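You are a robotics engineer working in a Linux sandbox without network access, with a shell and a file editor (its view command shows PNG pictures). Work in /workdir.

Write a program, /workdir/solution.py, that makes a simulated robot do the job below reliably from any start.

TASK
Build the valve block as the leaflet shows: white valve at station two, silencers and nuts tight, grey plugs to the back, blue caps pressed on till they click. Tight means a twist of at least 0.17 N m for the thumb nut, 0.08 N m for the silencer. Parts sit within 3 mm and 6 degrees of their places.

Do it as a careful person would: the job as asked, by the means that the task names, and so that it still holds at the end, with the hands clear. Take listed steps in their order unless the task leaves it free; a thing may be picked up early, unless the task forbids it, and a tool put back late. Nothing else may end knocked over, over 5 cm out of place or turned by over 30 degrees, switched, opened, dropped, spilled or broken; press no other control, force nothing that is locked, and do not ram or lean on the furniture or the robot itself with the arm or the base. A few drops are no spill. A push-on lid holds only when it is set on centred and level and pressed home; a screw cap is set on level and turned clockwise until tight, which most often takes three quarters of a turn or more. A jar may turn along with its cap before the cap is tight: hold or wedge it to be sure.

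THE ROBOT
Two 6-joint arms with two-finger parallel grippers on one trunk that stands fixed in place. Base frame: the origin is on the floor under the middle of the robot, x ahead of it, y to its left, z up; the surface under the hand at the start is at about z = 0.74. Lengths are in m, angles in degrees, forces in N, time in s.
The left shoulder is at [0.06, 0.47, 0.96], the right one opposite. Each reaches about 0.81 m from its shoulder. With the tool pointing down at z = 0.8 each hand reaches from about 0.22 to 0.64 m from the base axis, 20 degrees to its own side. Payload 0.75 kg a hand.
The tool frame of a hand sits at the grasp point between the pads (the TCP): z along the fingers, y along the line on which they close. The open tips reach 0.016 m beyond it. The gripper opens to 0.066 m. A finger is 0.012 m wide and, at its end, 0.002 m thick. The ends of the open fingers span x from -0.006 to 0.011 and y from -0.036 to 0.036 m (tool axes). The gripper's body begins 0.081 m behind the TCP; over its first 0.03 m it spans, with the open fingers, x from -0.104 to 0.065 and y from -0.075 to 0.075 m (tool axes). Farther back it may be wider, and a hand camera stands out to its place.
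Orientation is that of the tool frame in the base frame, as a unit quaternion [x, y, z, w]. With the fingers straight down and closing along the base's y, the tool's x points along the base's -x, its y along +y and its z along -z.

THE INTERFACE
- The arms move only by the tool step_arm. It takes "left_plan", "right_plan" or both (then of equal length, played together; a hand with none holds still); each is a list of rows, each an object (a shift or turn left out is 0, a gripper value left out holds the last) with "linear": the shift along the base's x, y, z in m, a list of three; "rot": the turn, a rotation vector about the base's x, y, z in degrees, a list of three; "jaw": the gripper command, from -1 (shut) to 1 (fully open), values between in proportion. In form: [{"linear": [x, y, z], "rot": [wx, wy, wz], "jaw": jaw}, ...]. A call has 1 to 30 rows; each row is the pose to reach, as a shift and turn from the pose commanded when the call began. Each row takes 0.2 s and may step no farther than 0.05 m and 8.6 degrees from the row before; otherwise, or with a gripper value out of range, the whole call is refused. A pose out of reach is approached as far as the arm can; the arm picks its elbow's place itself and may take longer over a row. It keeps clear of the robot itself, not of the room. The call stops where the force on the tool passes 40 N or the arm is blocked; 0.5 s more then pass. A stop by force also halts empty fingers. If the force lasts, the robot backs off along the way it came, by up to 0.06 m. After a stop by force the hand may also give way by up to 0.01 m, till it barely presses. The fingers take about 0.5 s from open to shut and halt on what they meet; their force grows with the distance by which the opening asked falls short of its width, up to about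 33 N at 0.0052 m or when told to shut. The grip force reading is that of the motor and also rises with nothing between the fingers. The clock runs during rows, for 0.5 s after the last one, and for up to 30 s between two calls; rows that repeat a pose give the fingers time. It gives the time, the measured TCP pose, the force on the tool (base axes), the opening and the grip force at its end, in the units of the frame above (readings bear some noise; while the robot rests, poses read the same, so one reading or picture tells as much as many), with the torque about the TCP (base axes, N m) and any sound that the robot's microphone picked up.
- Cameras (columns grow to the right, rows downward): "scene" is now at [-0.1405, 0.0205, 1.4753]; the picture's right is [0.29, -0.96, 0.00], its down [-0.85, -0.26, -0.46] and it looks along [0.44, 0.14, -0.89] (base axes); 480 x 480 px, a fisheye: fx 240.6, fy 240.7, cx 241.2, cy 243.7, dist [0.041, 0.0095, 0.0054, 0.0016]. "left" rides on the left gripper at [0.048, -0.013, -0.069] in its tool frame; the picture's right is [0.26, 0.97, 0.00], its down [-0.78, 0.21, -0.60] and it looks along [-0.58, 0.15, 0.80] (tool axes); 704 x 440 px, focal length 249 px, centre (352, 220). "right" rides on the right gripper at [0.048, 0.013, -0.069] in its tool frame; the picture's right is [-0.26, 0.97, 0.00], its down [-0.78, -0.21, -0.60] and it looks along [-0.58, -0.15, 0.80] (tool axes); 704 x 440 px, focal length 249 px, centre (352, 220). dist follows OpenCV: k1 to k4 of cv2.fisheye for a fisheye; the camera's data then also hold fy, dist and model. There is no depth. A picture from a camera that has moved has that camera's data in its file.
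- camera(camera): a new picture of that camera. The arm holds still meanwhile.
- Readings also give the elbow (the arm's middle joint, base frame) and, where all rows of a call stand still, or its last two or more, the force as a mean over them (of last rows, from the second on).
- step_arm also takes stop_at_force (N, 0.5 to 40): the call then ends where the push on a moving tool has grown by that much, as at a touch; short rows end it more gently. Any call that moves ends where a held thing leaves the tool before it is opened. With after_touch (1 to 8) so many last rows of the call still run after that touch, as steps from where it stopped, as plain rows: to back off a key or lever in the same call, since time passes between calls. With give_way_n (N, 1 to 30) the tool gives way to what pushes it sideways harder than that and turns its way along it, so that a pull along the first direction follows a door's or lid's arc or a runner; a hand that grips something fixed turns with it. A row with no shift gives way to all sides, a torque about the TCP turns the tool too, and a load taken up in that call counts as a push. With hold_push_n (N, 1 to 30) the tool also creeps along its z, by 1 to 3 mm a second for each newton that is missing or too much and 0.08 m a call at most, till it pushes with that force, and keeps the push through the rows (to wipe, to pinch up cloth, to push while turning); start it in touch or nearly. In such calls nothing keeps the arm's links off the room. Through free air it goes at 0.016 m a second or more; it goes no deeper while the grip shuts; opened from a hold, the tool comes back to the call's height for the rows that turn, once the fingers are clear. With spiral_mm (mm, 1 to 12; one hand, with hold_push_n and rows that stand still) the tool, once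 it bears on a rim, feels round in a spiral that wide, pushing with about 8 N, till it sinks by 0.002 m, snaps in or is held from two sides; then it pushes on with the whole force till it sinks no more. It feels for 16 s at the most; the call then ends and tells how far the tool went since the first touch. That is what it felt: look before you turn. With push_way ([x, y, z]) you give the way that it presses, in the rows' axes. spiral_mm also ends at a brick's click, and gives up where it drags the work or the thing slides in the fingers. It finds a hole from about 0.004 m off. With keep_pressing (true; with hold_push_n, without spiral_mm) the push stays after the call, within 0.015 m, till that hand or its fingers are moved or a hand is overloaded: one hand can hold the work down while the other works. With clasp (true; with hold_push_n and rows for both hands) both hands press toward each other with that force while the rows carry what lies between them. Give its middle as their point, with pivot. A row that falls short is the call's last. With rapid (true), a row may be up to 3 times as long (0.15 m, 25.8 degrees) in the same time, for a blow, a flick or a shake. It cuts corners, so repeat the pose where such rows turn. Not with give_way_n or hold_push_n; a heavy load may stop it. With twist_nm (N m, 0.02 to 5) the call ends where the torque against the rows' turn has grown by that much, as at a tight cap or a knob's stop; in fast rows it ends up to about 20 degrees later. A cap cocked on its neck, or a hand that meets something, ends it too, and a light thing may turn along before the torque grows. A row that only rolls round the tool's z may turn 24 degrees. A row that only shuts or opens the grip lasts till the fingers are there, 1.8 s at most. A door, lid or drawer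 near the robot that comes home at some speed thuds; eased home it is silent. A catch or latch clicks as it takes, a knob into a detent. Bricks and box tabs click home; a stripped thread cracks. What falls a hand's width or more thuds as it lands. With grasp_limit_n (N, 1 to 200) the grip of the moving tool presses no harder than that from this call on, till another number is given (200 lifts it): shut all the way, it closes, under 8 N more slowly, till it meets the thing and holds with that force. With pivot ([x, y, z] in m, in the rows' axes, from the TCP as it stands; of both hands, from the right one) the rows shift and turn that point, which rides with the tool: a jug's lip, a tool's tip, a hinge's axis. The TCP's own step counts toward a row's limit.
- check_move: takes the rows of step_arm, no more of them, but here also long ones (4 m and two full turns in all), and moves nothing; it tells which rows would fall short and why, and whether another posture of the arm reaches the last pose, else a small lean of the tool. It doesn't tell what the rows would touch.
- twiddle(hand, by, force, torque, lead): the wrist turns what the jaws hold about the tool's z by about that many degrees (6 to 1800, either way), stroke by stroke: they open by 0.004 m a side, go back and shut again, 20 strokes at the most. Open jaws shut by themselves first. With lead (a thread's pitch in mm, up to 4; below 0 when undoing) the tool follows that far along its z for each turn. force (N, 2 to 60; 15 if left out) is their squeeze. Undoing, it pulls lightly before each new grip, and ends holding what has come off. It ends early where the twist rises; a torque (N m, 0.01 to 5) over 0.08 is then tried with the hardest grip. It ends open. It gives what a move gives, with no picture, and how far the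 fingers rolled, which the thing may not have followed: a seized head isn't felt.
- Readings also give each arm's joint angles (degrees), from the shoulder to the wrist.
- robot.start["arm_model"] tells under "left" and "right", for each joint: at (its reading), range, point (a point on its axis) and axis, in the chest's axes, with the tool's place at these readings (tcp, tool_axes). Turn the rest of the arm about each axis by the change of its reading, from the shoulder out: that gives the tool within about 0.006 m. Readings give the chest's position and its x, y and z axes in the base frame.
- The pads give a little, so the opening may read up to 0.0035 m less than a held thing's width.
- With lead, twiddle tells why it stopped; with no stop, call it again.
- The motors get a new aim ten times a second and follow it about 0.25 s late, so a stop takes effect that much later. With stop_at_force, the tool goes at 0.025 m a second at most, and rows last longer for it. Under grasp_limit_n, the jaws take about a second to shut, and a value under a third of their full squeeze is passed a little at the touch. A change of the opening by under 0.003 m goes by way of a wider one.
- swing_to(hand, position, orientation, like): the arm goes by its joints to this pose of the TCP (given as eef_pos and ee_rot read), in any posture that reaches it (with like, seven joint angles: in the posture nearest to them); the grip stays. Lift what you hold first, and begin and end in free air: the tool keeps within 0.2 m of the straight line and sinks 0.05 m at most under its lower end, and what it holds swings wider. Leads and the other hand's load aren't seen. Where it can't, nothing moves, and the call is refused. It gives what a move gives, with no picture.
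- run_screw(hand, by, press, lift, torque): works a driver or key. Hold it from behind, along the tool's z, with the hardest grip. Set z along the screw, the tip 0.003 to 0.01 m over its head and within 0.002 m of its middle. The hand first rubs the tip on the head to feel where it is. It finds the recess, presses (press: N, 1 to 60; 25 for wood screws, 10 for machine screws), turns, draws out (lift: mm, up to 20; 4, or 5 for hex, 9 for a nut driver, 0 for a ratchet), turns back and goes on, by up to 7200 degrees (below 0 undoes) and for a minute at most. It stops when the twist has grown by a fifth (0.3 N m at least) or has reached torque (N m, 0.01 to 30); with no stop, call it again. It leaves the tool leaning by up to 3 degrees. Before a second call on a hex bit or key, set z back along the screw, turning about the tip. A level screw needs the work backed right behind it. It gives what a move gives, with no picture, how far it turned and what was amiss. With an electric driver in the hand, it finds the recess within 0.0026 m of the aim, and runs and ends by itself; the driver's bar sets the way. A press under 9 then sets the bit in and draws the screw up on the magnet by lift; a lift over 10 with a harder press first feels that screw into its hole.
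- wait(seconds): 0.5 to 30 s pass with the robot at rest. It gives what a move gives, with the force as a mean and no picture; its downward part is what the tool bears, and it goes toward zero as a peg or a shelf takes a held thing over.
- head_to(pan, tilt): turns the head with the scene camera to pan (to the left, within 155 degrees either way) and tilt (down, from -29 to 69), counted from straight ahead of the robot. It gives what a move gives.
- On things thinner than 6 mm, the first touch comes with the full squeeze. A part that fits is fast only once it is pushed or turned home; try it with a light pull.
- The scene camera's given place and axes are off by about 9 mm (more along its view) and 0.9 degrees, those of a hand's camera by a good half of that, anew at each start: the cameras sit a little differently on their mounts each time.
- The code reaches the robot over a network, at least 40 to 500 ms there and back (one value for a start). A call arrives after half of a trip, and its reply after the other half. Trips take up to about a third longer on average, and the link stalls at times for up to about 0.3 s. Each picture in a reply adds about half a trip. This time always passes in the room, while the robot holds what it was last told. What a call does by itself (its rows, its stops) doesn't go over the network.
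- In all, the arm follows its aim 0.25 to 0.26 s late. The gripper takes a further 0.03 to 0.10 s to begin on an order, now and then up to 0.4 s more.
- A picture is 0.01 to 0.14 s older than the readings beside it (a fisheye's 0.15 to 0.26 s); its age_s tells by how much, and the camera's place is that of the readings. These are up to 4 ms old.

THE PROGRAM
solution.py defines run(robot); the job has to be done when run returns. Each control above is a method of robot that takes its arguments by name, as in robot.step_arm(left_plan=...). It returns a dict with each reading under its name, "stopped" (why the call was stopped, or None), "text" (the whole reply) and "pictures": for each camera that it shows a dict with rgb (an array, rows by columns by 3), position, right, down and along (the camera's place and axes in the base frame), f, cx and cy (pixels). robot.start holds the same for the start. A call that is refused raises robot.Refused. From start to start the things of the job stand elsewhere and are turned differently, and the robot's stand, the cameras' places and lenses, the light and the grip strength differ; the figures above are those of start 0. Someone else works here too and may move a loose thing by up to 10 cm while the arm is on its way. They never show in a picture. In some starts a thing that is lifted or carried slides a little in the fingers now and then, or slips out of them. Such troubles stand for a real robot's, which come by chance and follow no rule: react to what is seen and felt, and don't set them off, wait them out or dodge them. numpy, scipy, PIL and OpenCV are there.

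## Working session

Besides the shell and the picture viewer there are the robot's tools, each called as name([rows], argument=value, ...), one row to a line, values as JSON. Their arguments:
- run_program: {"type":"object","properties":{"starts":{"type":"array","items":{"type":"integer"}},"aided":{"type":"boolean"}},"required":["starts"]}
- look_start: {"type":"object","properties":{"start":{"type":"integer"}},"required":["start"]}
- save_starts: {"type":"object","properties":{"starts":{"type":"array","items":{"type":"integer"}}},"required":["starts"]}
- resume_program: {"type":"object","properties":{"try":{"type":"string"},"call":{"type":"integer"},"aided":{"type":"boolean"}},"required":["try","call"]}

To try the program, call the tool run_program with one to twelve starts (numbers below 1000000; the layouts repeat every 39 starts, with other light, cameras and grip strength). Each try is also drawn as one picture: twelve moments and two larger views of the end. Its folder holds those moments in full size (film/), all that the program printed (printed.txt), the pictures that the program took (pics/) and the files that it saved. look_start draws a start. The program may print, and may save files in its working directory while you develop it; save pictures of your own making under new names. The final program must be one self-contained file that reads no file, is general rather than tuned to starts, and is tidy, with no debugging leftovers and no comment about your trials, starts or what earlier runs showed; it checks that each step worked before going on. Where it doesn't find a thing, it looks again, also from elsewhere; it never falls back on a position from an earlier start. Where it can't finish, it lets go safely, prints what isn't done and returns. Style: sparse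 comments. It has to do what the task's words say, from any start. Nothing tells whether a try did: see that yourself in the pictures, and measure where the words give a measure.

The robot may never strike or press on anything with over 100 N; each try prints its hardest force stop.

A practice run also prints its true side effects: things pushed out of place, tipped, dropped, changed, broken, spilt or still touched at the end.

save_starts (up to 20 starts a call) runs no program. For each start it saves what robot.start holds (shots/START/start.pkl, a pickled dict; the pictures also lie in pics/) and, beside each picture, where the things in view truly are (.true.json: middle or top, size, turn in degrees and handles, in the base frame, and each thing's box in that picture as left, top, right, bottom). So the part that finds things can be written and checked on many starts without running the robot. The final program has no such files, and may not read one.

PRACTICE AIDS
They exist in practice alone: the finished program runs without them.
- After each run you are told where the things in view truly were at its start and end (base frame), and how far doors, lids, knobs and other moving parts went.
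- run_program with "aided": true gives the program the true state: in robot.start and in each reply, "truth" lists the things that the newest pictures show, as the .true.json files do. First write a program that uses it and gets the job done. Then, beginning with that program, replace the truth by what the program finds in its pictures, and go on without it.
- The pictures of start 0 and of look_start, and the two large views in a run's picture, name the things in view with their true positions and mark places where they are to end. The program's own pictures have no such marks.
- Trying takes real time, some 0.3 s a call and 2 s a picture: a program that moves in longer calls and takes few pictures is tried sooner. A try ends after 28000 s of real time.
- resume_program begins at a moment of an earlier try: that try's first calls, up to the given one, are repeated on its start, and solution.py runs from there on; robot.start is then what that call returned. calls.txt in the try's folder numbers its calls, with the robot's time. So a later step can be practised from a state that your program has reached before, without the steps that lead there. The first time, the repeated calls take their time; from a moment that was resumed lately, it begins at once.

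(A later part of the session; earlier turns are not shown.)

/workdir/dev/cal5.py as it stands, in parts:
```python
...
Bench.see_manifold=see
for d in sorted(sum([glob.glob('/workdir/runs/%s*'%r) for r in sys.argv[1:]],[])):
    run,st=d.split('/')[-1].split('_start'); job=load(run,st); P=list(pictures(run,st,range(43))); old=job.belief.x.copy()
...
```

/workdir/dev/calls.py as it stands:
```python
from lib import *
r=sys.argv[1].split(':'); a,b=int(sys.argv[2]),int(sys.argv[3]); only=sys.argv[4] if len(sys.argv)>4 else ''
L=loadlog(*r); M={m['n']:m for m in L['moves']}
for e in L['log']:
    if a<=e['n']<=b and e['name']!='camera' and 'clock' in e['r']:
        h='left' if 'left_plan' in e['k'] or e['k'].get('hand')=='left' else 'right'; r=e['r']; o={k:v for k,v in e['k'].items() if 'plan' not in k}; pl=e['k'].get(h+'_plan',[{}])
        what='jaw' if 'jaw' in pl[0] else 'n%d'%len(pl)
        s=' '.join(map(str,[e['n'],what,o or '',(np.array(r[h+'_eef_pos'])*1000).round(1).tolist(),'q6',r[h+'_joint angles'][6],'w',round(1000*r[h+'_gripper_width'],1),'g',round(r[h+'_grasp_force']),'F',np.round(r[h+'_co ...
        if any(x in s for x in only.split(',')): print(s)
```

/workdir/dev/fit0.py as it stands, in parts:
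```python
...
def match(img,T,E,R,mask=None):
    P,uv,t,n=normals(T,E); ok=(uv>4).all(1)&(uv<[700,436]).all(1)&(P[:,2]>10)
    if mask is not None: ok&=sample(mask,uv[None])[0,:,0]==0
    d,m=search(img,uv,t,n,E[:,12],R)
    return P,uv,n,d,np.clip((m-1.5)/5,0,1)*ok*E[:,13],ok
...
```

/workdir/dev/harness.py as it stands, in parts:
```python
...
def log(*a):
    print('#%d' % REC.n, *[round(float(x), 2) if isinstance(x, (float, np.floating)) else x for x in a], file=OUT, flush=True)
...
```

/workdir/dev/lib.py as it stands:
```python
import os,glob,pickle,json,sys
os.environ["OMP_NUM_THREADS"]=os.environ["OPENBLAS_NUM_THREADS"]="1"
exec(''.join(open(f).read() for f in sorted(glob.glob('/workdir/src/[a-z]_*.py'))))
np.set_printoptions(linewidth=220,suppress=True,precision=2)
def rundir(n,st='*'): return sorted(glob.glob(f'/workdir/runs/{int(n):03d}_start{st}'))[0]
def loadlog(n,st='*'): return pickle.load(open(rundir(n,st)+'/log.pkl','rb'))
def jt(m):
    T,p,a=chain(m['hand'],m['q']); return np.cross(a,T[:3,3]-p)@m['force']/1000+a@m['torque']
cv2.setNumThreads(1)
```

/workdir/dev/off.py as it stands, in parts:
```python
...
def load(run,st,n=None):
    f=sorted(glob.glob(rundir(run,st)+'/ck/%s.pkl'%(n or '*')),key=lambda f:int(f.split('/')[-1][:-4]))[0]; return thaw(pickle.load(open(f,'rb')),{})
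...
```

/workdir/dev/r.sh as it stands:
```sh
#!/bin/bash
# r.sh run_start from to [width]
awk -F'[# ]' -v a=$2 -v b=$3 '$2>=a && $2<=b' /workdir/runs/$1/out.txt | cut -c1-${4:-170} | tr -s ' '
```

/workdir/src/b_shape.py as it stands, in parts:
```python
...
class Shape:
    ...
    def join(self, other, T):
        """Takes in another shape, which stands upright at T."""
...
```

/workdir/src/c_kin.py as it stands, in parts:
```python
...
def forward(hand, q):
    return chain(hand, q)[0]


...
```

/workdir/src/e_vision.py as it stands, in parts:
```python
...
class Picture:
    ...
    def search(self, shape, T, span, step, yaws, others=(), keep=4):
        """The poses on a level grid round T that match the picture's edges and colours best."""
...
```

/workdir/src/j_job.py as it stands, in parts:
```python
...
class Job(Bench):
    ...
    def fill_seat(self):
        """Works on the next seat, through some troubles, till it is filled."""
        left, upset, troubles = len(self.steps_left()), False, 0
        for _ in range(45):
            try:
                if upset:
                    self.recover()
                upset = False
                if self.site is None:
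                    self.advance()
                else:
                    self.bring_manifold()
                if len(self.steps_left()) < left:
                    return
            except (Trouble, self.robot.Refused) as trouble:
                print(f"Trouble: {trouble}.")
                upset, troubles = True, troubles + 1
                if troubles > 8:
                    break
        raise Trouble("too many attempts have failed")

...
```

```bash
cd /workdir/dev; (dmesg 2>/dev/null | grep -i -E "killed process" | tail -3 | cut -c1-200); ./r.sh 041_start34 560 612 | head -20; echo; ./r.sh 041_start25 590 930 150 | grep -v "home" | awk 'NR<28 || NR>62'; python show.py 041:34 2 1 591 604
```

```text
#560 SITS valve 0.73 [-0.1 -0.2 0.3 -0. 0.6] truth [20. 0.3 34. 0. 0. ]
#560 CK 1274 cpu 190
#560 MOVE valve left w 22 [516. 130. 740. 84. 0.] lean 7 -> [320. 170. 740. 0. 0.] lean 8 [-48. 26. 114. -6. 34. 47.]
#565 locate True 0.68 [-0.8 0.9 1. 0.4 0.1 1.6]
#574 picked True 0.5 w 21.6 [ 0.4 -0. -0.2 -0.1 -0. 0. ]
#586 MOVE valve right w 22 [321. 170. 740. 0. 0.] lean 30 -> seat 60.0 lean 30 [ 53. 32. 99. -42. 36. -96.]
#591 TROUBLE the valve isn't where it was
#599 found valve 0.66 [323. 170. 739. 0. 0.]
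#599 SITE [435.8 -65.3 740. -91. 0. ]
#599 MOVE valve right w 22 [323. 170. 739. 0. 0.] lean 30 -> seat 60.0 lean 30 [ 53. 32. 99. -42. 36. -96.]
#604 TROUBLE the valve isn't where it was
#611 found valve 0.66 [323. 170. 739. 0. 0.]
#611 SITE [435.8 -65.3 740. -91. 0. ]
#611 MOVE valve right w 22 [323. 170. 739. 0. 0.] lean 30 -> seat 60.0 lean 30 [ 53. 32. 99. -42. 36. -96.]

#596 at [ 0.7 0.2 -1.3 0.1 0.7] truth [1. 1. 0. 0. 0.] F [ 1. -3. 8.]
#601 SITS valve 0.71 [ 0.6 -0.4 0.3 0.2 0.4] truth [61. 1. 34. 0. 0.]
#601 CK 1209 cpu 169
#601 MOVE bar right w 16 [ 493. -266. 755. 109. 0.] lean 15 -> seat 0.0 lean 15 [ 56. 54. 48. 11. 63. -36.]
#606 locate True 0.97 [ 8.3 1.9 -4.6 -0.1 0.1 0.2]
#613 picked True 0.76 w 15.4 [-0.4 -0. -0.6 0.3 -0.8 -0. ]
#615 held 0.92 [-0.2 -0.4 -1.7 -0.5 1.1 0.3]
#615 at [ 3.4 0.4 37.9 -180. 1.7] truth [12. 0. 38. 1. 1.] F [ -7. -11. -0.]
#622 held 0.93 [ 0.1 0.1 -0.3 -0.4 1.2 0.2]
#622 at [ -1.5 0.4 21. 179.6 1. ] truth [ 7. 0. 22. 0. 1.] F [ -8. -12. 5.]
#625 at [ -0.5 0.3 38.9 179.7 1.5] truth [ 7. 0. 39. 0. 1.] F [2. 1. 2.]
#638 at [ -7.1 0.3 17.5 179.9 0.6] truth [ 1. 0. 17. 1. 2.] F [1. 2. 4.]
#641 at [ 2. -1.1 37.5 179.8 0.6] truth [10. -1. 37. 0. 1.] F [ -6. -10. 0.]
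#652 held 0.91 [ 0.2 0. -0.2 -0.2 1.2 -0. ]
#652 at [ -15. 2. 21.1 -180. 1. ] truth [-7. 2. 21. 1. 2.] F [ 7. 9. 12.]
#655 at [ -1.6 -2.4 36.9 -179.9 1.3] truth [ 6. -3. 37. 1. 1.] F [-5. -9. 1.]
#667 held 0.95 [ 0.2 -0. -0.2 0. 3.8 -0.1]
#667 at [ -6.2 0.7 16.1 -179.8 3.7] truth [ 1. 0. 11. 1. 4.] F [1. 1. 6.]
#670 at [ -1.8 0.5 40.3 -179.7 3.7] truth [ 5. 0. 35. 1. 4.] F [-1. -1. 3.]
#677 at [ -2.1 0.8 21.2 179.8 0.8] truth [ 5. 1. 21. 0. 2.] F [-5. -8. 8.]
#680 at [ -2.4 0.8 37.6 179.9 0.3] truth [ 4. 0. 38. 1. 2.] F [1. 2. 3.]
#690 held 0.96 [ 0. 0. -0.4 0.2 -1.1 0.3]
#690 at [ -5.7 -0.4 13.8 179.7 1.5] truth [ 1. -1. 10. 0. 3.] F [-4. -6. 3.]
#693 held 0.86 [ 0.2 -0. 0.2 -0.1 -1.3 -0.1]
#693 at [ 1.6 0.7 42.2 -179.8 2.5] truth [ 8. 0. 37. 1. 3.] F [2. 2. 2.]
#708 held 0.89 [-0. 0.1 -0.4 -0.1 1.1 -0.1]
#708 at [ -1.8 2.2 21.2 179.7 0.7] truth [ 5. 2. 22. 0. 2.] F [ 5. 7. 13.]
#895 CK 1724 cpu 206
#895 MOVE nut left w 24 [280. 10. 740. 0. 0.] lean 0 -> seat -98.0 lean 0 [-43. 28. 94. -2. 59. -14.]
#901 locate True 0.76 [-3.7 0.1 0.3 -0.1 -0.1 -0. ]
#912 picked True 0.69 w 22.9 [-1.4 -0. 0.8 -0.1 -0.3 0. ]
#915 at [ -1.7 -3.1 25. -94.3 1.9] truth None F [ 2. -2. 4.]
#923 held 0.86 [-1.5 0.1 -2.6 -0.1 -2. -0. ]
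#923 at [ -1.6 -1. 3.1 -94.3 1.5] truth [ 0. 0. 5. -110. 0.] F [ 2. -2. 14.]
#928 >> step_arm ['stopped in row 1 (left hand): the held thing left the tool']
#928 TROUBLE the arm was stopped on its way
```

View /tmp/a.png

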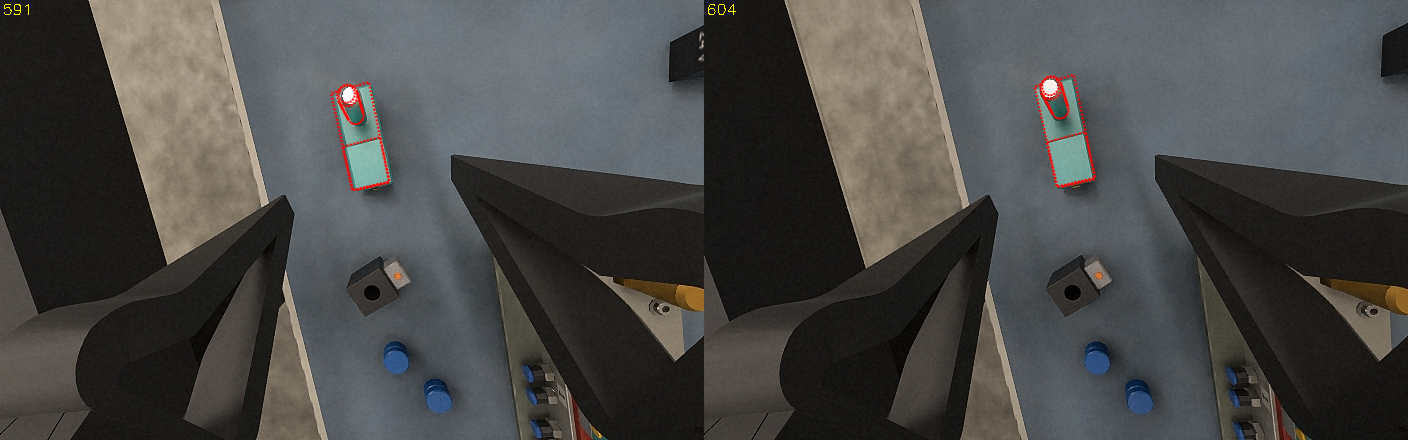

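```bash
cd /workdir/dev; cat show.py; grep -n -A8 "^COLOURS" ../src/*.py; python show.py 041:25 2 1.3 615 622 638 667
```

```text
from lib import *
# show.py run[:start] cols scale n n n [crop=x0,y0,x1,y1] [plain]
r=sys.argv[1].split(':'); d=rundir(*r); cols=int(sys.argv[2]); sc=float(sys.argv[3]); crop=[0,0,704,440]; ns=[]; plain=False
for a in sys.argv[4:]:
    if a.startswith('crop='): crop=[int(x) for x in a[5:].split(',')]
    elif a=='plain': plain=True
    else: ns.append(int(a))
P={p['n']:p for p in loadlog(*r)['pics']}; ims=[]
files=sorted([f for f in glob.glob(d+'/pics/*t.png') if '/000_' not in f],key=lambda f:int(f.split('/')[-1].split('_')[0])); files=dict(zip(sorted(P)[::-1],files[::-1]))
for n in ns:
    n=min(P,key=lambda k:abs(k-n+.1)); p=P[n]; im=cv2.resize(cv2.imread(files[n]),None,fx=sc,fy=sc,interpolation=cv2.INTER_CUBIC if sc>=1 else cv2.INTER_AREA); best={}
    for k,T0,T,q,seen in p['fits']:
        key=[b for b in best if b[0]==k and norm(best[b][0][:3,3]-T[:3,3])<(150 if k=='manifold' else 25)]; key=key[0] if key else (k,len(best))
        if key not in best or q>best[key][1]: best[key]=(T,q)
    for (k,_),(T,q) in ([] if plain else best.items()):
        E=SHAPES[k].outline(inv(T)[:3,3]); X=apply(T,E[:,:3])
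        for u in project(X[X[:,2]>5]):
            if abs(u).max()<2000: cv2.circle(im,tuple(np.round(((u+.5)*sc-.5)*16).astype(int)),8,(0,255,0) if k=='manifold' else (0,255,255) if k=='seal' else (0,0,255),-1,cv2.LINE_AA,4)
    c=(np.array(crop)*sc).astype(int); im=im[c[1]:c[3],c[0]:c[2]].copy(); cv2.putText(im,str(n),(2,14),0,.5,(0,255,255),1); ims.append(im)
ims+=[ims[0]*0]*(-len(ims)%cols)
cv2.imwrite('/tmp/a.png',np.vstack([np.hstack(ims[i:i+cols]) for i in range(0,len(ims),cols)]))
../src/b_shape.py:5:COLOURS = {"mat": (-0.06, 0.06, -0.04, 0.04, -0.6, 0.3), "teal": (0.15, 1, 0.21, 1, -1.3, 0.6),
../src/b_shape.py-6-           "blue": (0.45, 2, -0.2, 0.18, -1.4, 0.6), "red": (-2, -0.65, -1, -0.13, -1.2, 0.5),
../src/b_shape.py-7-           "brass": (-2, -0.55, 0.08, 0.5, -1.3, 0.7), "black": (-0.35, 0.1, -0.06, 0.05, -3, -0.45),
../src/b_shape.py-8-           "white": (-0.5, -0.2, -0.05, 0.05, 0.05, 1.2), "grey": (-0.5, -0.12, -0.05, 0.07, -0.7, 1),
../src/b_shape.py-9-           "slate": (-0.28, -0.1, -0.05, 0.02, -1.2, 0.15)}
../src/b_shape.py-10-
../src/b_shape.py-11-
../src/b_shape.py-12-def thinned(rows, most):
../src/b_shape.py-13-    return rows[np.arange(len(rows)) * 0.618034 % 1 * len(rows) < most]
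```

View /tmp/a.png

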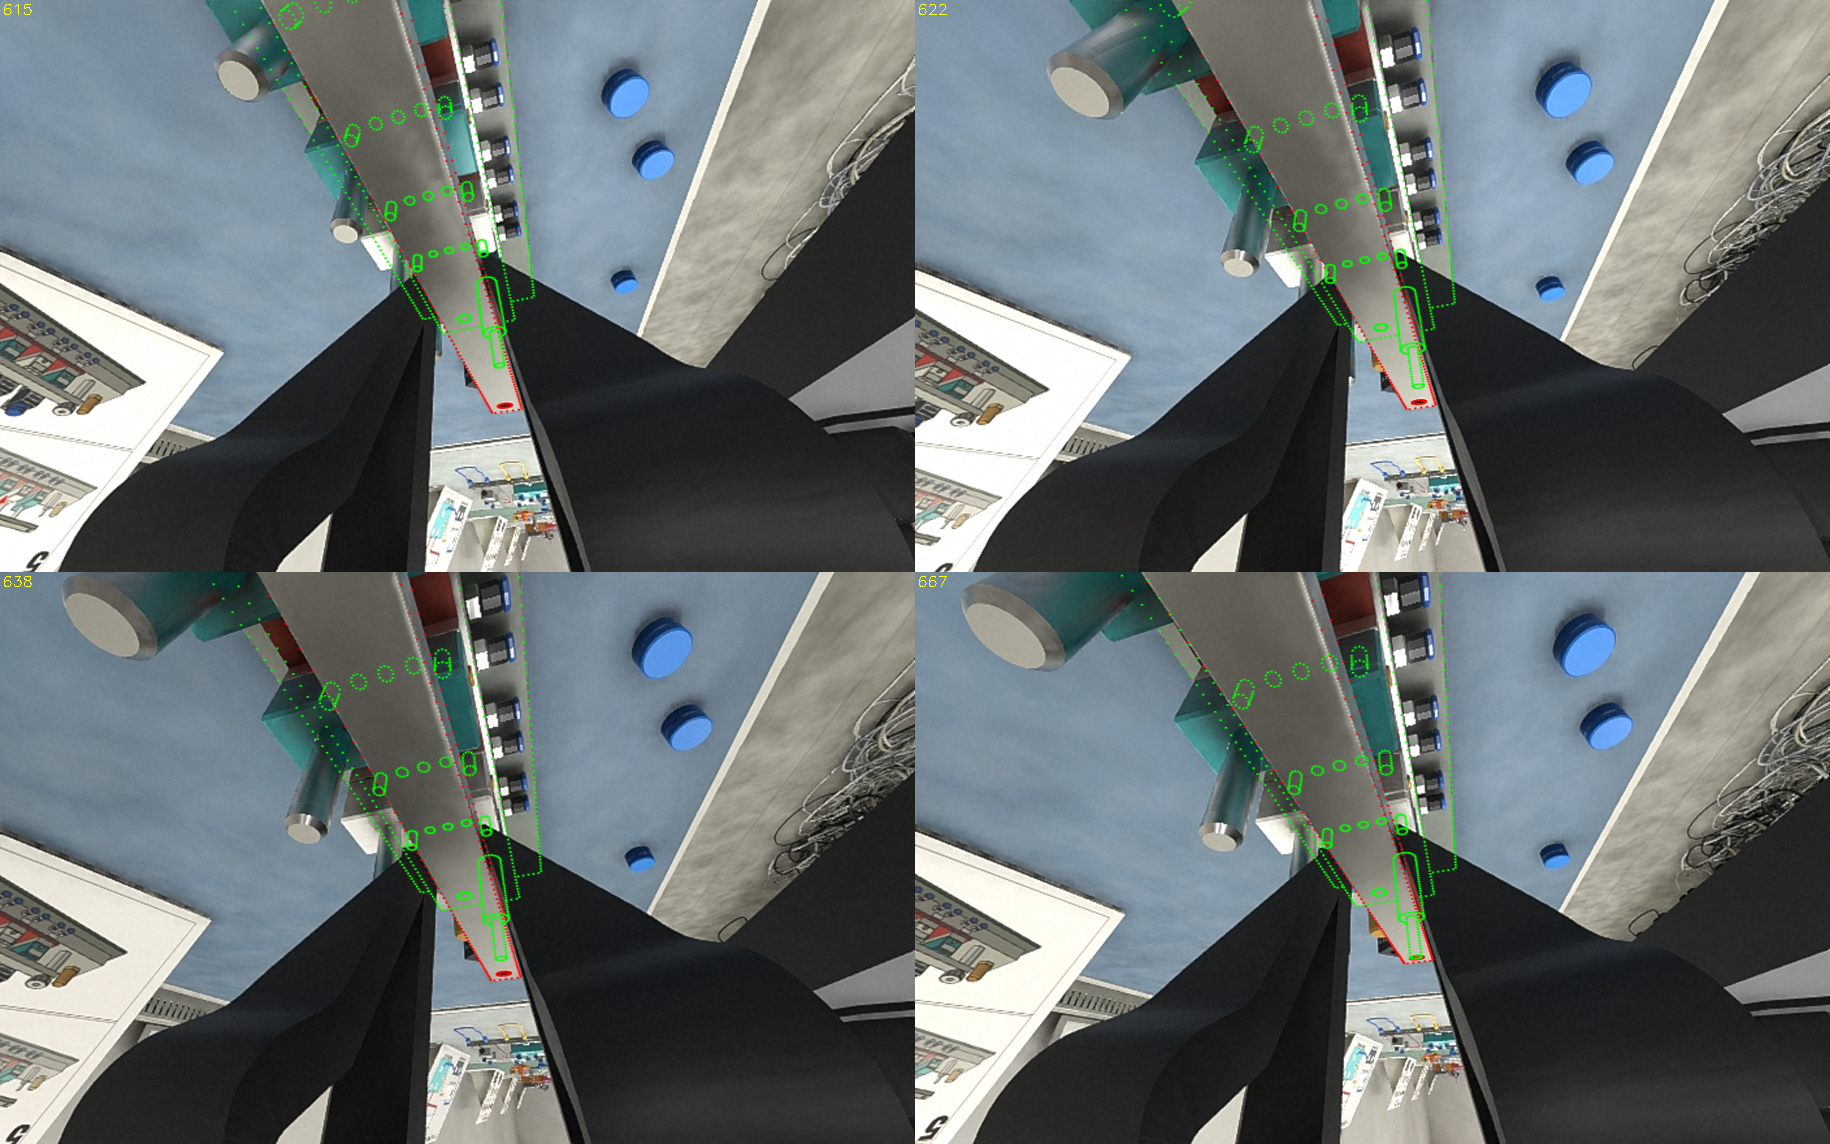

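```bash
cd /workdir/dev; cat > st.py <<'E'
import sys,glob,re,collections,numpy as np
# st.py run [kind]: attempts per part, and believed minus true at the first look
num=lambda s:[float(x) for x in s.replace(',',' ').split()]
S=collections.defaultdict(list)
for d in sorted(sum((glob.glob('/workdir/runs/%s*'%r) for r in sys.argv[1].split(',')),[])):
    cur=None
    for l in open(d+'/out.txt'):
        m=re.match(r'#(\d+) MOVE (\w+ ?v?a?l?v?e?) (left|right).*-> (seat)?.*lean (\d+)',l)
        if m:
            cur=dict(d=d.split('/')[-1],n=m[1],hand=m[3][0],lean=m[5],at=[],loc='') if m[4] else None
            if cur: S[m[2].replace('white ','').strip()].append(cur)
        m=re.search(r' at \[(.*?)\] truth (?:\[(.*?)\]|None)',l)
        if m and cur: cur['at'].append((num(m[1]),m[2] and num(m[2])))
        if 'locate' in l and cur: cur['loc']=' '.join(l.split()[2:])
for k,v in S.items():
    e=np.array([np.subtract(*c['at'][0])[:3] for c in v if c['at'] and c['at'][0][1]]); e=e[abs(e).max(1)<15]
    print(k,'attempts',sorted(collections.Counter(len(c['at'])//2 for c in v).items()),'err mean',e.mean(0).round(1),'sd',e.std(0).round(1),[c['d'][9:]+'#'+c['n'] for c in v if len(c['at'])>4])
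    if k in sys.argv[2:]:
        for c in v:
            if c['at']: print('  ',c['d'],c['n'],c['hand'],c['lean'],c['loc'],'|',len(c['at'])//2,c['at'][0][1] and np.subtract(*c['at'][0])[:3].round(1))
E
python st.py 041,038,037 bar; ./r.sh 041_start24 835 852; ./r.sh 041_start27 295 345
```

```text
silencer attempts [(0, 8), (1, 16), (2, 7), (4, 1)] err mean [-0.3 -0.5 -0.9] sd [1.1 1.5 1.5] ['14#421']
seal attempts [(1, 10), (2, 1)] err mean [-0.1  0.2  0.3] sd [0.6 0.5 0.3] []
valve attempts [(0, 11), (1, 32), (2, 7), (3, 3), (7, 1)] err mean [ 0.  -0.1 -0.2] sd [0.9 1.  0.9] ['29#575', '32#324', '33#473', '34#464']
bar attempts [(1, 2), (2, 4), (3, 2), (4, 1), (5, 1), (7, 2)] err mean [-2.5  0.3  0.3] sd [3.9 0.5 0.9] ['24#674', '25#601', '25#726', '25#838', '32#458', '35#467']
   038_start0 593 r 8 True 0.9 [-0.3 1.3 0.2 -0. -0. -0.1] | 2 [ 1.2 -0.6  2. ]
   038_start8 481 r 0 True 0.83 [ 1.4 -0.5 -4.8 -0.1 -0. -0.5] | 2 [-3.6 -0.5  0.9]
   041_start24 674 r 0 True 0.84 [ -4.4 -13.9 -0.2 0.1 -0. 0.1] | 5 [ 1.4  0.2 -1.2]
   041_start25 601 r 15 True 0.97 [ 8.3 1.9 -4.6 -0.1 0.1 0.2] | 7 [-8.6  0.4 -0.1]
   041_start25 726 r 15 True 0.92 [-9.9 -1.6 0.1 -0.1 0.2 0.1] | 7 [-5.  -0.1  1.4]
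   041_start25 838 r 15 True 0.97 [10.3 -0.5 -0.4 0. -0.1 0.5] | 3 [-6.7  0.7 -0.4]
   041_start27 572 r 8 True 0.97 [-0.8 0.2 -0.5 0.1 -0.1 -0.1] | 1 [-1.3  0.6  0.8]
   041_start29 654 r 8 True 0.9 [-3.5 0.3 -4.2 0. 0.2 0. ] | 2 [ 4.5  0.6 -0.9]
   041_start30 452 r 15 True 0.9 [-0.6 -0. -0.7 0.1 -0.3 -0.1] | 1 [0.3 0.6 1.4]
   041_start32 458 l 0 True 0.98 [-5.2 0.2 0.5 -0.1 0.1 0.2] | 3 [-0.2  0.1  0.3]
   041_start33 559 r 15 True 0.98 [ 8.6 1.7 -5. -0. 0. 0.3] | 2 [-7.9  1.2 -0.4]
   041_start35 467 r 0 True 0.87 [-4.8 1.6 -4.8 -0. -0.1 -0.1] | 4 [-4.3  0.7  0.4]
nut attempts [(0, 11), (1, 17), (2, 1), (6, 5)] err mean [ 0.1  0.4 -0.4] sd [0.4 0.9 1.6] ['8#760', '8#880', '8#1020', '8#1133', '8#1247']
coil attempts [(0, 2), (1, 27), (2, 3), (4, 1)] err mean [-0.3 -0.  -0.4] sd [0.4 1.  0.7] ['27#978']
cap attempts [(0, 1), (1, 25), (2, 3)] err mean [-0.3  0.   0.1] sd [0.6 0.5 0.5] []
#839 home 13 [-1. 1.6 -5.8 0.3 0.3 0.1] [-0.4 -1. -3.4 0.1 -0.2 0. ]
#842 roll {'twist_nm': 0.07} 71 -0.09 22.4 torque grew by the amount aske
#850 >> step_arm ['stopped in row 2 (left hand): the force on the tool passed its limit at 51 N (the readings are from after the stop)']
#850 TROUBLE the hand met something
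#303 MOVE silencer right w 16 [ 421. -302. 749. -0. 92.] lean 47 -> [ 300. -330. 740. -60. 0.] lean 45 [ 31. 40. 102. -2. 86. 2.]
#306 locate True 0.69 [ 0.3 -1.1 -2. -0.1 0.5 0. ]
#315 >> step_arm ['stopped in row 1 (right hand): the force on the tool passed its limit at 40 N (the readings are from after the stop)']
#317 picked False 0.62 w 27.6 
#317 MOVE silencer right w 16 [ 421. -301. 749. 1. 92.] lean 47 -> [ 300. -330. 740. -60. 0.] lean 45 [ 31. 40. 102. -2. 86. 2.]
#320 locate True 0.71 [-3. 0.6 0.9 0. 0.4 -0. ]
#327 picked True 0.68 w 14.9 [ 0.8 0. 1.4 0.1 -1.3 -0. ]
#329 held 0.66 [-0.3 0. -1. 0.2 -1.6 0.3]
#339 MOVE silencer right w 16 [ 299. -331. 740. -60. 0.] lean 0 -> seat 134.0 lean 0 [43. 44. 72. -3. 66. 15.]
#342 locate True 0.77 [ 0.5 1.5 -0.1 -0.1 0. 0. ]
```

```bash
cd /workdir/dev; ./r.sh 041_start24 772 900 150; python calls.py 041:24 836 858; python calls.py 041:27 311 317;  python calls.py 041:25 920 929
```

```text
#772 at [ 0. 0. 5.3 -177.6 1.3] truth [ 0.6 -1.5 5. 99. 0. ] F [-2. 0. 13.]
#808 home 7 [-0.8 1.1 -3.6 0.4 -0.6 -0.2] [ 0.5 -0.9 -3.7 -0.1 -0.2 0.1]
#839 home 13 [-1. 1.6 -5.8 0.3 0.3 0.1] [-0.4 -1. -3.4 0.1 -0.2 0. ]
#842 roll {'twist_nm': 0.07} 71 -0.09 22.4 torque grew by the amount aske
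#850 >> step_arm ['stopped in row 2 (left hand): the force on the tool passed its limit at 51 N (the readings are from after the stop)']
#850 TROUBLE the hand met something
#855 SITE [438.5 -32.1 740. -76. 0. ]
#855 MOVE nut right w 24 [ 261. -170. 740. -0. 0.] lean 0 -> seat 98.0 lean 0 [42. 39. 74. -1. 68. -5.]
#858 locate True 0.88 [-2.1 -2. -1. 0. -0. 0. ]
#866 picked True 0.9 w 23.1 [ 0.2 0. 0. -0.2 0.1 -0. ]
#868 at [ -1.2 -0.3 27.6 -144.6 0.5] truth [ -1. 0.1 28. -45. 1. ] F [2. 1. 4.]
#875 held 0.89 [-1.2 -0. -1.1 0.2 -0.7 0. ]
#875 at [ 0. -0.8 4.1 -144.4 0.7] truth [ 0. -0.2 5. -45. 0. ] F [ 1. 1. 12.]
836 n2  [393.3 65.6 841.6] q6 162.8 w 30.0 g 0 F [0 -1 2] Tz 0.02 
837 n7  [392.8 64.9 855.0] q6 162.9 w 30.0 g 0 F [2 -2 2] Tz -0.03 
838 n2  [393.2 65.0 848.9] q6 162.8 w 30.0 g 0 F [2 -3 3] Tz -0.04 
839 n2  [394.3 65.7 844.1] q6 162.7 w 30.0 g 0 F [-1 1 3] Tz -0.04 
840 n2  [394.3 65.6 844.3] q6 162.6 w 30.0 g 0 F [-6 7 -2] Tz 0.03 
841 jaw  [394.1 65.3 844.5] q6 162.5 w 23.0 g 21 F [3 -4 0] Tz 0.04 
842 n15 {'twist_nm': 0.07} [397.3 67.2 845.1] q6 -71.1 w 22.4 g 21 F [1 1 3] Tz -0.09 eft hand): the torque grew by 
843 n2  [397.1 67.3 845.1] q6 -69.3 w 22.4 g 21 F [2 0 3] Tz -0.11 
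844 jaw  [395.4 65.0 845.0] q6 -68.6 w 30.4 g 0 F [1 0 0] Tz -0.07 
845 n3  [395.6 64.0 845.0] q6 -6.6 w 30.4 g 0 F [5 -7 1] Tz -0.07 
847 n6  [391.4 57.8 851.6] q6 -5.2 w 29.8 g 0 F [0 -2 22] Tz 0.09 
848 n2  [391.9 57.8 851.3] q6 -7.3 w 29.0 g 0 F [-13 10 26] Tz 0.15 
849 n2  [392.8 57.5 851.5] q6 -8.4 w 28.4 g 0 F [-9 4 38] Tz 0.14 
850 n2  [391.5 57.4 851.8] q6 -8.4 w 30.7 g 0 F [-7 5 2] Tz 0.08 ft hand): the force on the too
851 n30  [319.2 608.3 994.4] q6 -28.0 w 28.3 g 0 F [8 5 0] Tz 0.07 
852 n1  [303.9 616.3 995.8] q6 -28.9 w 28.3 g 0 F [8 4 2] Tz 0.05 
853 n30  [394.4 -63.4 951.5] q6 -2.0 w 65.7 g 0 F [-10 -13 -4] Tz 0.04 
854 n4  [396.0 -60.8 925.2] q6 -1.0 w 65.7 g 0 F [2 3 4] Tz 0.01 
856 n18  [256.0 -173.1 819.1] q6 -4.8 w 65.7 g 0 F [2 2 6] Tz -0.04 
857 jaw  [255.8 -173.4 818.8] q6 -4.8 w 65.7 g 0 F [1 1 5] Tz -0.05 
311 n2  [403.5 -333.4 760.2] q6 -144.2 w 40.1 g 1 F [0 -6 12] Tz 0.31 
312 n2  [403.7 -333.4 760.1] q6 -144.0 w 40.3 g 2 F [-2 -8 17] Tz 0.3 
313 n2  [404.0 -333.4 760.1] q6 -144.0 w 41.0 g 3 F [-6 -6 20] Tz 0.3 
315 jaw  [405.3 -333.1 760.2] q6 -143.7 w 27.3 g 0 F [2 0 -1] Tz -0.13 ght hand): the force on the to
316 jaw  [405.2 -333.1 760.2] q6 -143.7 w 27.3 g 0 F [3 1 -1] Tz -0.13 
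317 n5  [403.4 -334.6 805.9] q6 -136.2 w 27.6 g 0 F [2 1 -6] Tz -0.21 
920 n2  [382.7 158.5 848.0] q6 159.3 w 22.9 g 22 F [0 -1 4] Tz -0.04 
921 n2  [382.6 158.5 845.3] q6 159.3 w 22.9 g 22 F [0 0 12] Tz -0.08 
922 n2  [382.6 157.8 842.7] q6 159.2 w 22.9 g 22 F [2 -2 14] Tz -0.03 
924 n2  [382.4 157.8 842.5] q6 159.4 w 22.9 g 22 F [-3 3 0] Tz 0.01 
925 n15 {'twist_nm': 0.08} [383.4 158.9 841.5] q6 -164.3 w 22.9 g 22 F [-3 2 -1] Tz 0.07 
926 n3  [383.2 159.0 845.1] q6 -164.5 w 22.9 g 22 F [-1 -1 -14] Tz 0.06 
927 n4  [383.5 159.8 862.2] q6 -164.4 w 0.0 g 0 F [-1 0 -6] Tz 0.04 
928 n30  [384.7 158.8 869.6] q6 -164.4 w 0.0 g 16 F [5 -3 1] Tz 0.01 ft hand): the held thing left 
929 n27  [366.7 88.7 921.5] q6 0.4 w 0.0 g 16 F [0 -2 4] Tz -0.02 
```

```bash
cd /workdir/dev; cat lib.py data.py | head -60; ./r.sh 041_start32 930 962; python - <<'E'
from lib import *
import collections
for d in sorted(glob.glob('/workdir/runs/041*/log.pkl')+glob.glob('/workdir/runs/038*/log.pkl')):
    L=pickle.load(open(d,'rb')); M=L['moves']; G={e['n']:e for e in L['log']}; out=[]
    for a,b in zip(M,M[1:]):
        if G[a['n']]['k'].get('twist_nm')==0.08: out.append('%s %.1f/%.0f'%(a['held'][0],forward(b['hand'],b['q'])[2,3]-forward(a['hand'],a['q'])[2,3],b['force'][2]-a['force'][2]))
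    fz=[m['force'][2] for m in M if len(m['aims'])==2 and forward(m['hand'],m['q0'])[2,3]-forward(m['hand'],m['q'])[2,3]>0.8*(forward(m['hand'],m['aim0'])[2,3]-forward(m['hand'],m['aims'][-1])[2,3])>2]
    print(d.split('/')[-2],out,np.percentile(fz,[5,50,95,99,100]).round(0))
E
```

```text
import os,glob,pickle,json,sys
os.environ["OMP_NUM_THREADS"]=os.environ["OPENBLAS_NUM_THREADS"]="1"
exec(''.join(open(f).read() for f in sorted(glob.glob('/workdir/src/[a-z]_*.py'))))
np.set_printoptions(linewidth=220,suppress=True,precision=2)
def rundir(n,st='*'): return sorted(glob.glob(f'/workdir/runs/{int(n):03d}_start{st}'))[0]
def loadlog(n,st='*'): return pickle.load(open(rundir(n,st)+'/log.pkl','rb'))
def jt(m):
    T,p,a=chain(m['hand'],m['q']); return np.cross(a,T[:3,3]-p)@m['force']/1000+a@m['torque']
cv2.setNumThreads(1)
from lib import *
KIND={'valve manifold':'manifold','seal plate':'seal','clamp bar':'bar','solenoid valve':'valve','valve coil':'coil','coil cap':'cap','thumb nut':'nut','silencer':'silencer','silencer holder':'holder','ribbed rest':'rest','leaflet':'leaflet'}
def truth_pose(t):
    T = pose([t['centre'][0] * 1000, t['centre'][1] * 1000, t['foot_top_z'][0] * 1000]) @ rz(t['yaw'])
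    return T @ tr(y={'valve coil': -5.5}.get(t['name'], 0))
def pictures(n,st='*',only=None):
    d=rundir(n,st); P={p['n']:p for p in loadlog(n,st)['pics']}
    files=sorted([f for f in glob.glob(d+'/pics/*t.png') if '/000_' not in f],key=lambda f:int(f.split('/')[-1].split('_')[0])); files=dict(zip(sorted(P)[::-1],files[::-1]))
    for k,p in P.items():
        if k not in files or only and k not in only: continue
        pic=Picture(cv2.imread(files[k])[:,:,::-1],p['camera']); pic.cover(fingers(round(p['width'])),p['camera']@inv(p['mount'])); pic.rec=p; yield pic
def alltruth(n,st='*'):
    return list({(t['name'],tuple(t['centre'])):t for p in loadlog(n,st)['pics'] for t in p['truth']}.values())
#935 picked True 0.8 w 16.9 [ 0.6 -0. -0.8 -0.2 0.9 0. ]
#937 held 0.89 [ 0. 0. 0.1 -0. 1.2 0. ]
#937 at [ 1.8 1.2 23.7 119.8 1.3] truth [ 1.2 1. 23. 152. 0. ] F [ 1. -2. 4.]
#943 at [ 0.8 0.4 0.4 119.8 0.9] truth [ 0.2 0. 0. 152. 1. ] F [-2. 0. 7.]
#947 >> step_arm ['heard: pop']
#949 at [ -1.3 0.5 20.9 119.7 0.5] truth [ -1.8 1.1 20. 152. 2. ] F [0. 0. 4.]
#955 >> step_arm ['heard: snap']
#957 at [ 1.2 0.3 0.2 119.5 0.9] truth [ 1.2 0. 0. 152. 2. ] F [ 3. -3. 15.]
#962 SITS cap 0.72 [ 0.2 -0.1 0.6 -0. 0. ] truth [-59.8 12. 92. 152. 0. ]
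#962 CK 1831 cpu 233
#962 MOVE cap left w 18 [331. 169. 740. -0. 0.] lean 8 -> seat -20.0 lean 8 [-46. 41. 67. -1. 65. 14.]
038_start0 ['s 0.2/-21', 's 4.4/-7', 's 0.7/-11', 'n 0.5/-16', 'n 0.9/-17'] [ 2.  3.  5.  7. 11.]
038_start14 ['s 0.4/-14', 's 6.8/-9', 's 4.2/-11', 's 0.7/-12'] [2. 4. 4. 5. 6.]
038_start8 ['s 0.3/-23', 's 1.0/-13', 'n 3.0/-19', 'n 5.3/-6', 'n 8.0/-9', 'n 6.8/-8', 'n 5.7/-3', 'n 4.2/-7', 'n 6.5/-6', 'n 5.9/-6', 'n 5.8/-8', 'n 5.7/-8', 'n 6.2/-7', 'n 6.4/-8', 'n 5.0/-8', 'n 7.2/-8', 'n 4.9/-6', 'n 5.1/-8', 'n 5.7/-7', 'n 7.1/-8', 'n 7.9/-7', 'n 7.1/-7', 'n 7.8/-6', 'n 5.6/-6', 'n 7.2/-8', 'n 6.5/-12', 'n 4.9/-8', 'n 6.4/-7', 'n 8.5/-6'] [ 2.  3.  5.  7. 15.]
041_start24 ['s 1.6/-14', 's 0.6/-14', 'n 2.2/-13', 'n 0.2/-14'] [ 1.  3.  4.  8. 10.]
041_start25 ['s 0.4/-18', 's 2.9/-12', 'n 3.6/-13'] [1. 3. 4. 6. 8.]
041_start27 ['s 6.9/-8', 's 0.1/-14', 's -0.3/-16', 'n -0.0/-17', 'n -0.3/-15'] [ 2.  3.  5.  8. 12.]
041_start29 ['s 0.2/-14', 's 0.4/-15', 'n 2.7/-20', 'n -0.2/-7'] [ 1.  3.  5.  8. 14.]
041_start30 ['s 0.6/-20', 's 0.2/-13', 'n 2.2/-21', 'n 1.7/-12'] [2. 3. 5. 7. 8.]
041_start32 ['s 0.1/-14', 's 12.6/-6', 's 0.4/-19', 'n 1.7/-20', 'n 2.4/-19'] [ 1.  3.  4. 10. 12.]
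041_start33 ['s -0.1/-15', 's 1.7/-16', 'n 0.3/-17', 'n 0.3/-22'] [1. 3. 5. 8. 9.]
041_start34 ['s 1.7/-12', 's 2.0/-22'] [1. 3. 4. 5. 5.]
041_start35 ['s 0.6/-22', 's 0.5/-24', 'n 0.5/-14', 'n 0.3/-19'] [2. 3. 5. 7. 9.]
```

```bash
cd /workdir/dev; python show.py 041:25 2 1.3 606 612; cp /tmp/a.png /tmp/b.png;  python show.py 041:33 2 1.3 564 570; python -c "
import cv2,numpy as np; cv2.imwrite('/tmp/a.png',np.vstack([cv2.imread('/tmp/b.png'),cv2.imread('/tmp/a.png')]))"; sed -n 15,140p ../src/b_shape.py
```

```text
class Shape:
    """Convex solids, with points on their edges and coloured points on their faces."""

    def __init__(self, spacing=2.0):
        self.spacing = spacing
        self.hulls, self.corners, self.barrels = [], [], []
        self.edges = np.zeros((0, 14))  # point, tangent, two face normals, polarity, weight
        self.skin = np.zeros((0, 8))  # point, normal, area, colour

    def solid(self, corners):
        corners = np.asarray(corners, float)
        self.corners.append(corners)
        self.hulls.append(np.unique(ConvexHull(corners).equations.round(5), axis=0))
        self.points = np.vstack(self.corners)
        self.middle = (self.points.min(0) + self.points.max(0)) / 2
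        self.radius = norm(self.points - self.middle, axis=1).max()
        return self

    def edge(self, points, tangent, one, other, polarity=0, weight=1.0):
        columns = [np.broadcast_to(c, points.shape) for c in (points, unit(tangent), one, other)]
        columns.append(np.tile([polarity, weight], (len(points), 1)))
        if weight:
            self.edges = np.vstack([self.edges, np.hstack(columns)])
        return self

    def paint(self, points, normal, area, colour):
        if colour:
            same = np.tile([area / len(points), list(COLOURS).index(colour)], (len(points), 1))
            self.skin = np.vstack([self.skin, np.c_[points, np.broadcast_to(normal, points.shape), same]])

    def steps(self, length, least=2):
        n = max(least, round(length / self.spacing))
        return (np.arange(n)[:, None] + 0.5) / n

    def line(self, a, b, one, other, polarity=0, weight=1.0):
        a, b = np.asarray(a, float), np.asarray(b, float)
        return self.edge(a + self.steps(norm(b - a)) * (b - a), b - a, one, other, polarity, weight)

    def patch(self, corner, u, v, colour):
        grid = [corner + s * u + t * v for s in self.steps(norm(u) / 2.5, 1) for t in self.steps(norm(v) / 2.5, 1)]
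        self.paint(np.array(grid), unit(np.cross(u, v)), norm(np.cross(u, v)), colour)

    def box(self, xs, ys, zs, colour, top=1.0, sides=1.0, foot=0.5):
        ring = np.array([[xs[i], ys[j], zs[0]] for i, j in ((0, 0), (1, 0), (1, 1), (0, 1))], float)
        rise = UP * (zs[1] - zs[0])
        out = unit(np.cross(np.roll(ring, -1, 0) - ring, UP))
        for i, (a, b) in enumerate(zip(ring, np.roll(ring, -1, 0))):
            self.line(a + rise, b + rise, UP, out[i], 0, top)
            self.line(a, b, -UP, out[i], 0, foot)
            self.line(a, a + rise, out[i - 1], out[i], 0, sides)
            self.patch(a, b - a, rise, colour)
        self.patch(ring[0] + rise, ring[1] - ring[0], ring[3] - ring[0], colour)
        self.patch(ring[0], ring[3] - ring[0], ring[1] - ring[0], colour)
        return self.solid(np.vstack([ring, ring + rise]))

    def spokes(self, radius):
        a = 2 * np.pi * self.steps(2 * np.pi * radius, 12)
        return np.hstack([np.cos(a), np.sin(a), 0 * a])

    def hole(self, centre, radius, polarity=1, weight=1.0, face=UP):
        out = self.spokes(radius)
        return self.edge(centre + radius * out, np.cross(face, out), face, face, polarity, weight)

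    def barrel(self, xy, radius, zs, colour, top=1.0, sides=1.0, foot=0.5):
        out = self.spokes(radius)
        low, high = (np.r_[xy, z] + radius * out for z in zs)
        self.edge(high, np.cross(UP, out), UP, out, 0, top)
        self.edge(low, np.cross(UP, out), -UP, out, 0, foot)
        if sides:
            self.barrels.append((np.array(xy, float), radius, zs[0] + self.steps(zs[1] - zs[0]) * (zs[1] - zs[0]), sides))
        levels = self.steps((zs[1] - zs[0]) / 2.5, 1)
        for t in levels:
            self.paint((low + t * (high - low))[::2], out[::2], 6.3 * radius * (zs[1] - zs[0]) / len(levels), colour)
        for rim, face in ((high, UP), (low, -UP)):
            self.paint((rim - 0.35 * radius * out)[::2], face, 3.1 * radius ** 2, colour)
        a = np.radians(np.arange(0, 360, 30))
        return self.solid([[xy[0] + radius * np.cos(t), xy[1] + radius * np.sin(t), z] for t in a for z in zs])

    def join(self, other, T):
        """Takes in another shape, which stands upright at T."""
        def moved(rows, vectors):
            out = rows.copy()
            out[:, :3 * vectors] = (rows[:, :3 * vectors].reshape(-1, 3) @ T[:3, :3].T).reshape(len(rows), -1)
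            return out + np.r_[T[:3, 3], np.zeros(rows.shape[1] - 3)]

        self.edges, self.skin = np.vstack([self.edges, moved(other.edges, 4)]), np.vstack([self.skin, moved(other.skin, 2)])
        self.barrels += [(apply(T, (*xy, 0))[:2], radius, zs + T[2, 3], weight) for xy, radius, zs, weight in other.barrels]
        for corners in other.corners:
            self.solid(apply(T, corners))
        return self

    def holds(self, points):
        """Whether one of the points lies well inside."""
        return any((points @ planes[:, :3].T + planes[:, 3] < -2.5).all(1).any() for planes in self.hulls)

    def hides(self, eye, points, margin=-0.3):
        """Which points lie behind one of the solids as seen from the eye."""
        hidden = np.zeros(len(points), bool)
        for planes in self.hulls:
            start = (planes[:, :3] @ eye + planes[:, 3] - margin)[:, None]
            slope = planes[:, :3] @ (points - eye).T
            t = -start / np.where(np.abs(slope) < 1e-9, 1e-9, slope)
            hidden |= np.where(slope < 0, t, 0).max(0) < np.where(slope >= 0, t, 1).min(0)
        return hidden

    def outline(self, eye, most=9999):
        """The edge points that the eye sees, with the silhouettes of the round solids."""
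        sight = unit(eye - self.edges[:, :3])
        facing = np.maximum((sight * self.edges[:, 6:9]).sum(1), (sight * self.edges[:, 9:12]).sum(1))
        rows = [self.edges[facing > 0.05]]
        for xy, radius, heights, weight in self.barrels:
            d = eye[:2] - xy
            if norm(d) > 1.2 * radius:
                for a in np.arctan2(d[1], d[0]) + np.array([-1, 1]) * np.arccos(radius / norm(d)):
                    row = np.r_[xy + radius * np.array([np.cos(a), np.sin(a)]), 0, UP, UP, UP, 0, weight]
                    rows.append(row + heights * np.eye(14)[2])
        rows = thinned(np.vstack(rows), most)
        return rows[~self.hides(eye, rows[:, :3])]

    def face(self, eye, most):
        """The skin points that the eye sees, each with the area that it sees of it."""
        skin = thinned(self.skin, 4 * most)
        skin[:, 6] *= (unit(eye - skin[:, :3]) * skin[:, 3:6]).sum(1)
        skin = skin[skin[:, 6] > 0]
        return skin[~self.hides(eye, skin[:, :3])]
```

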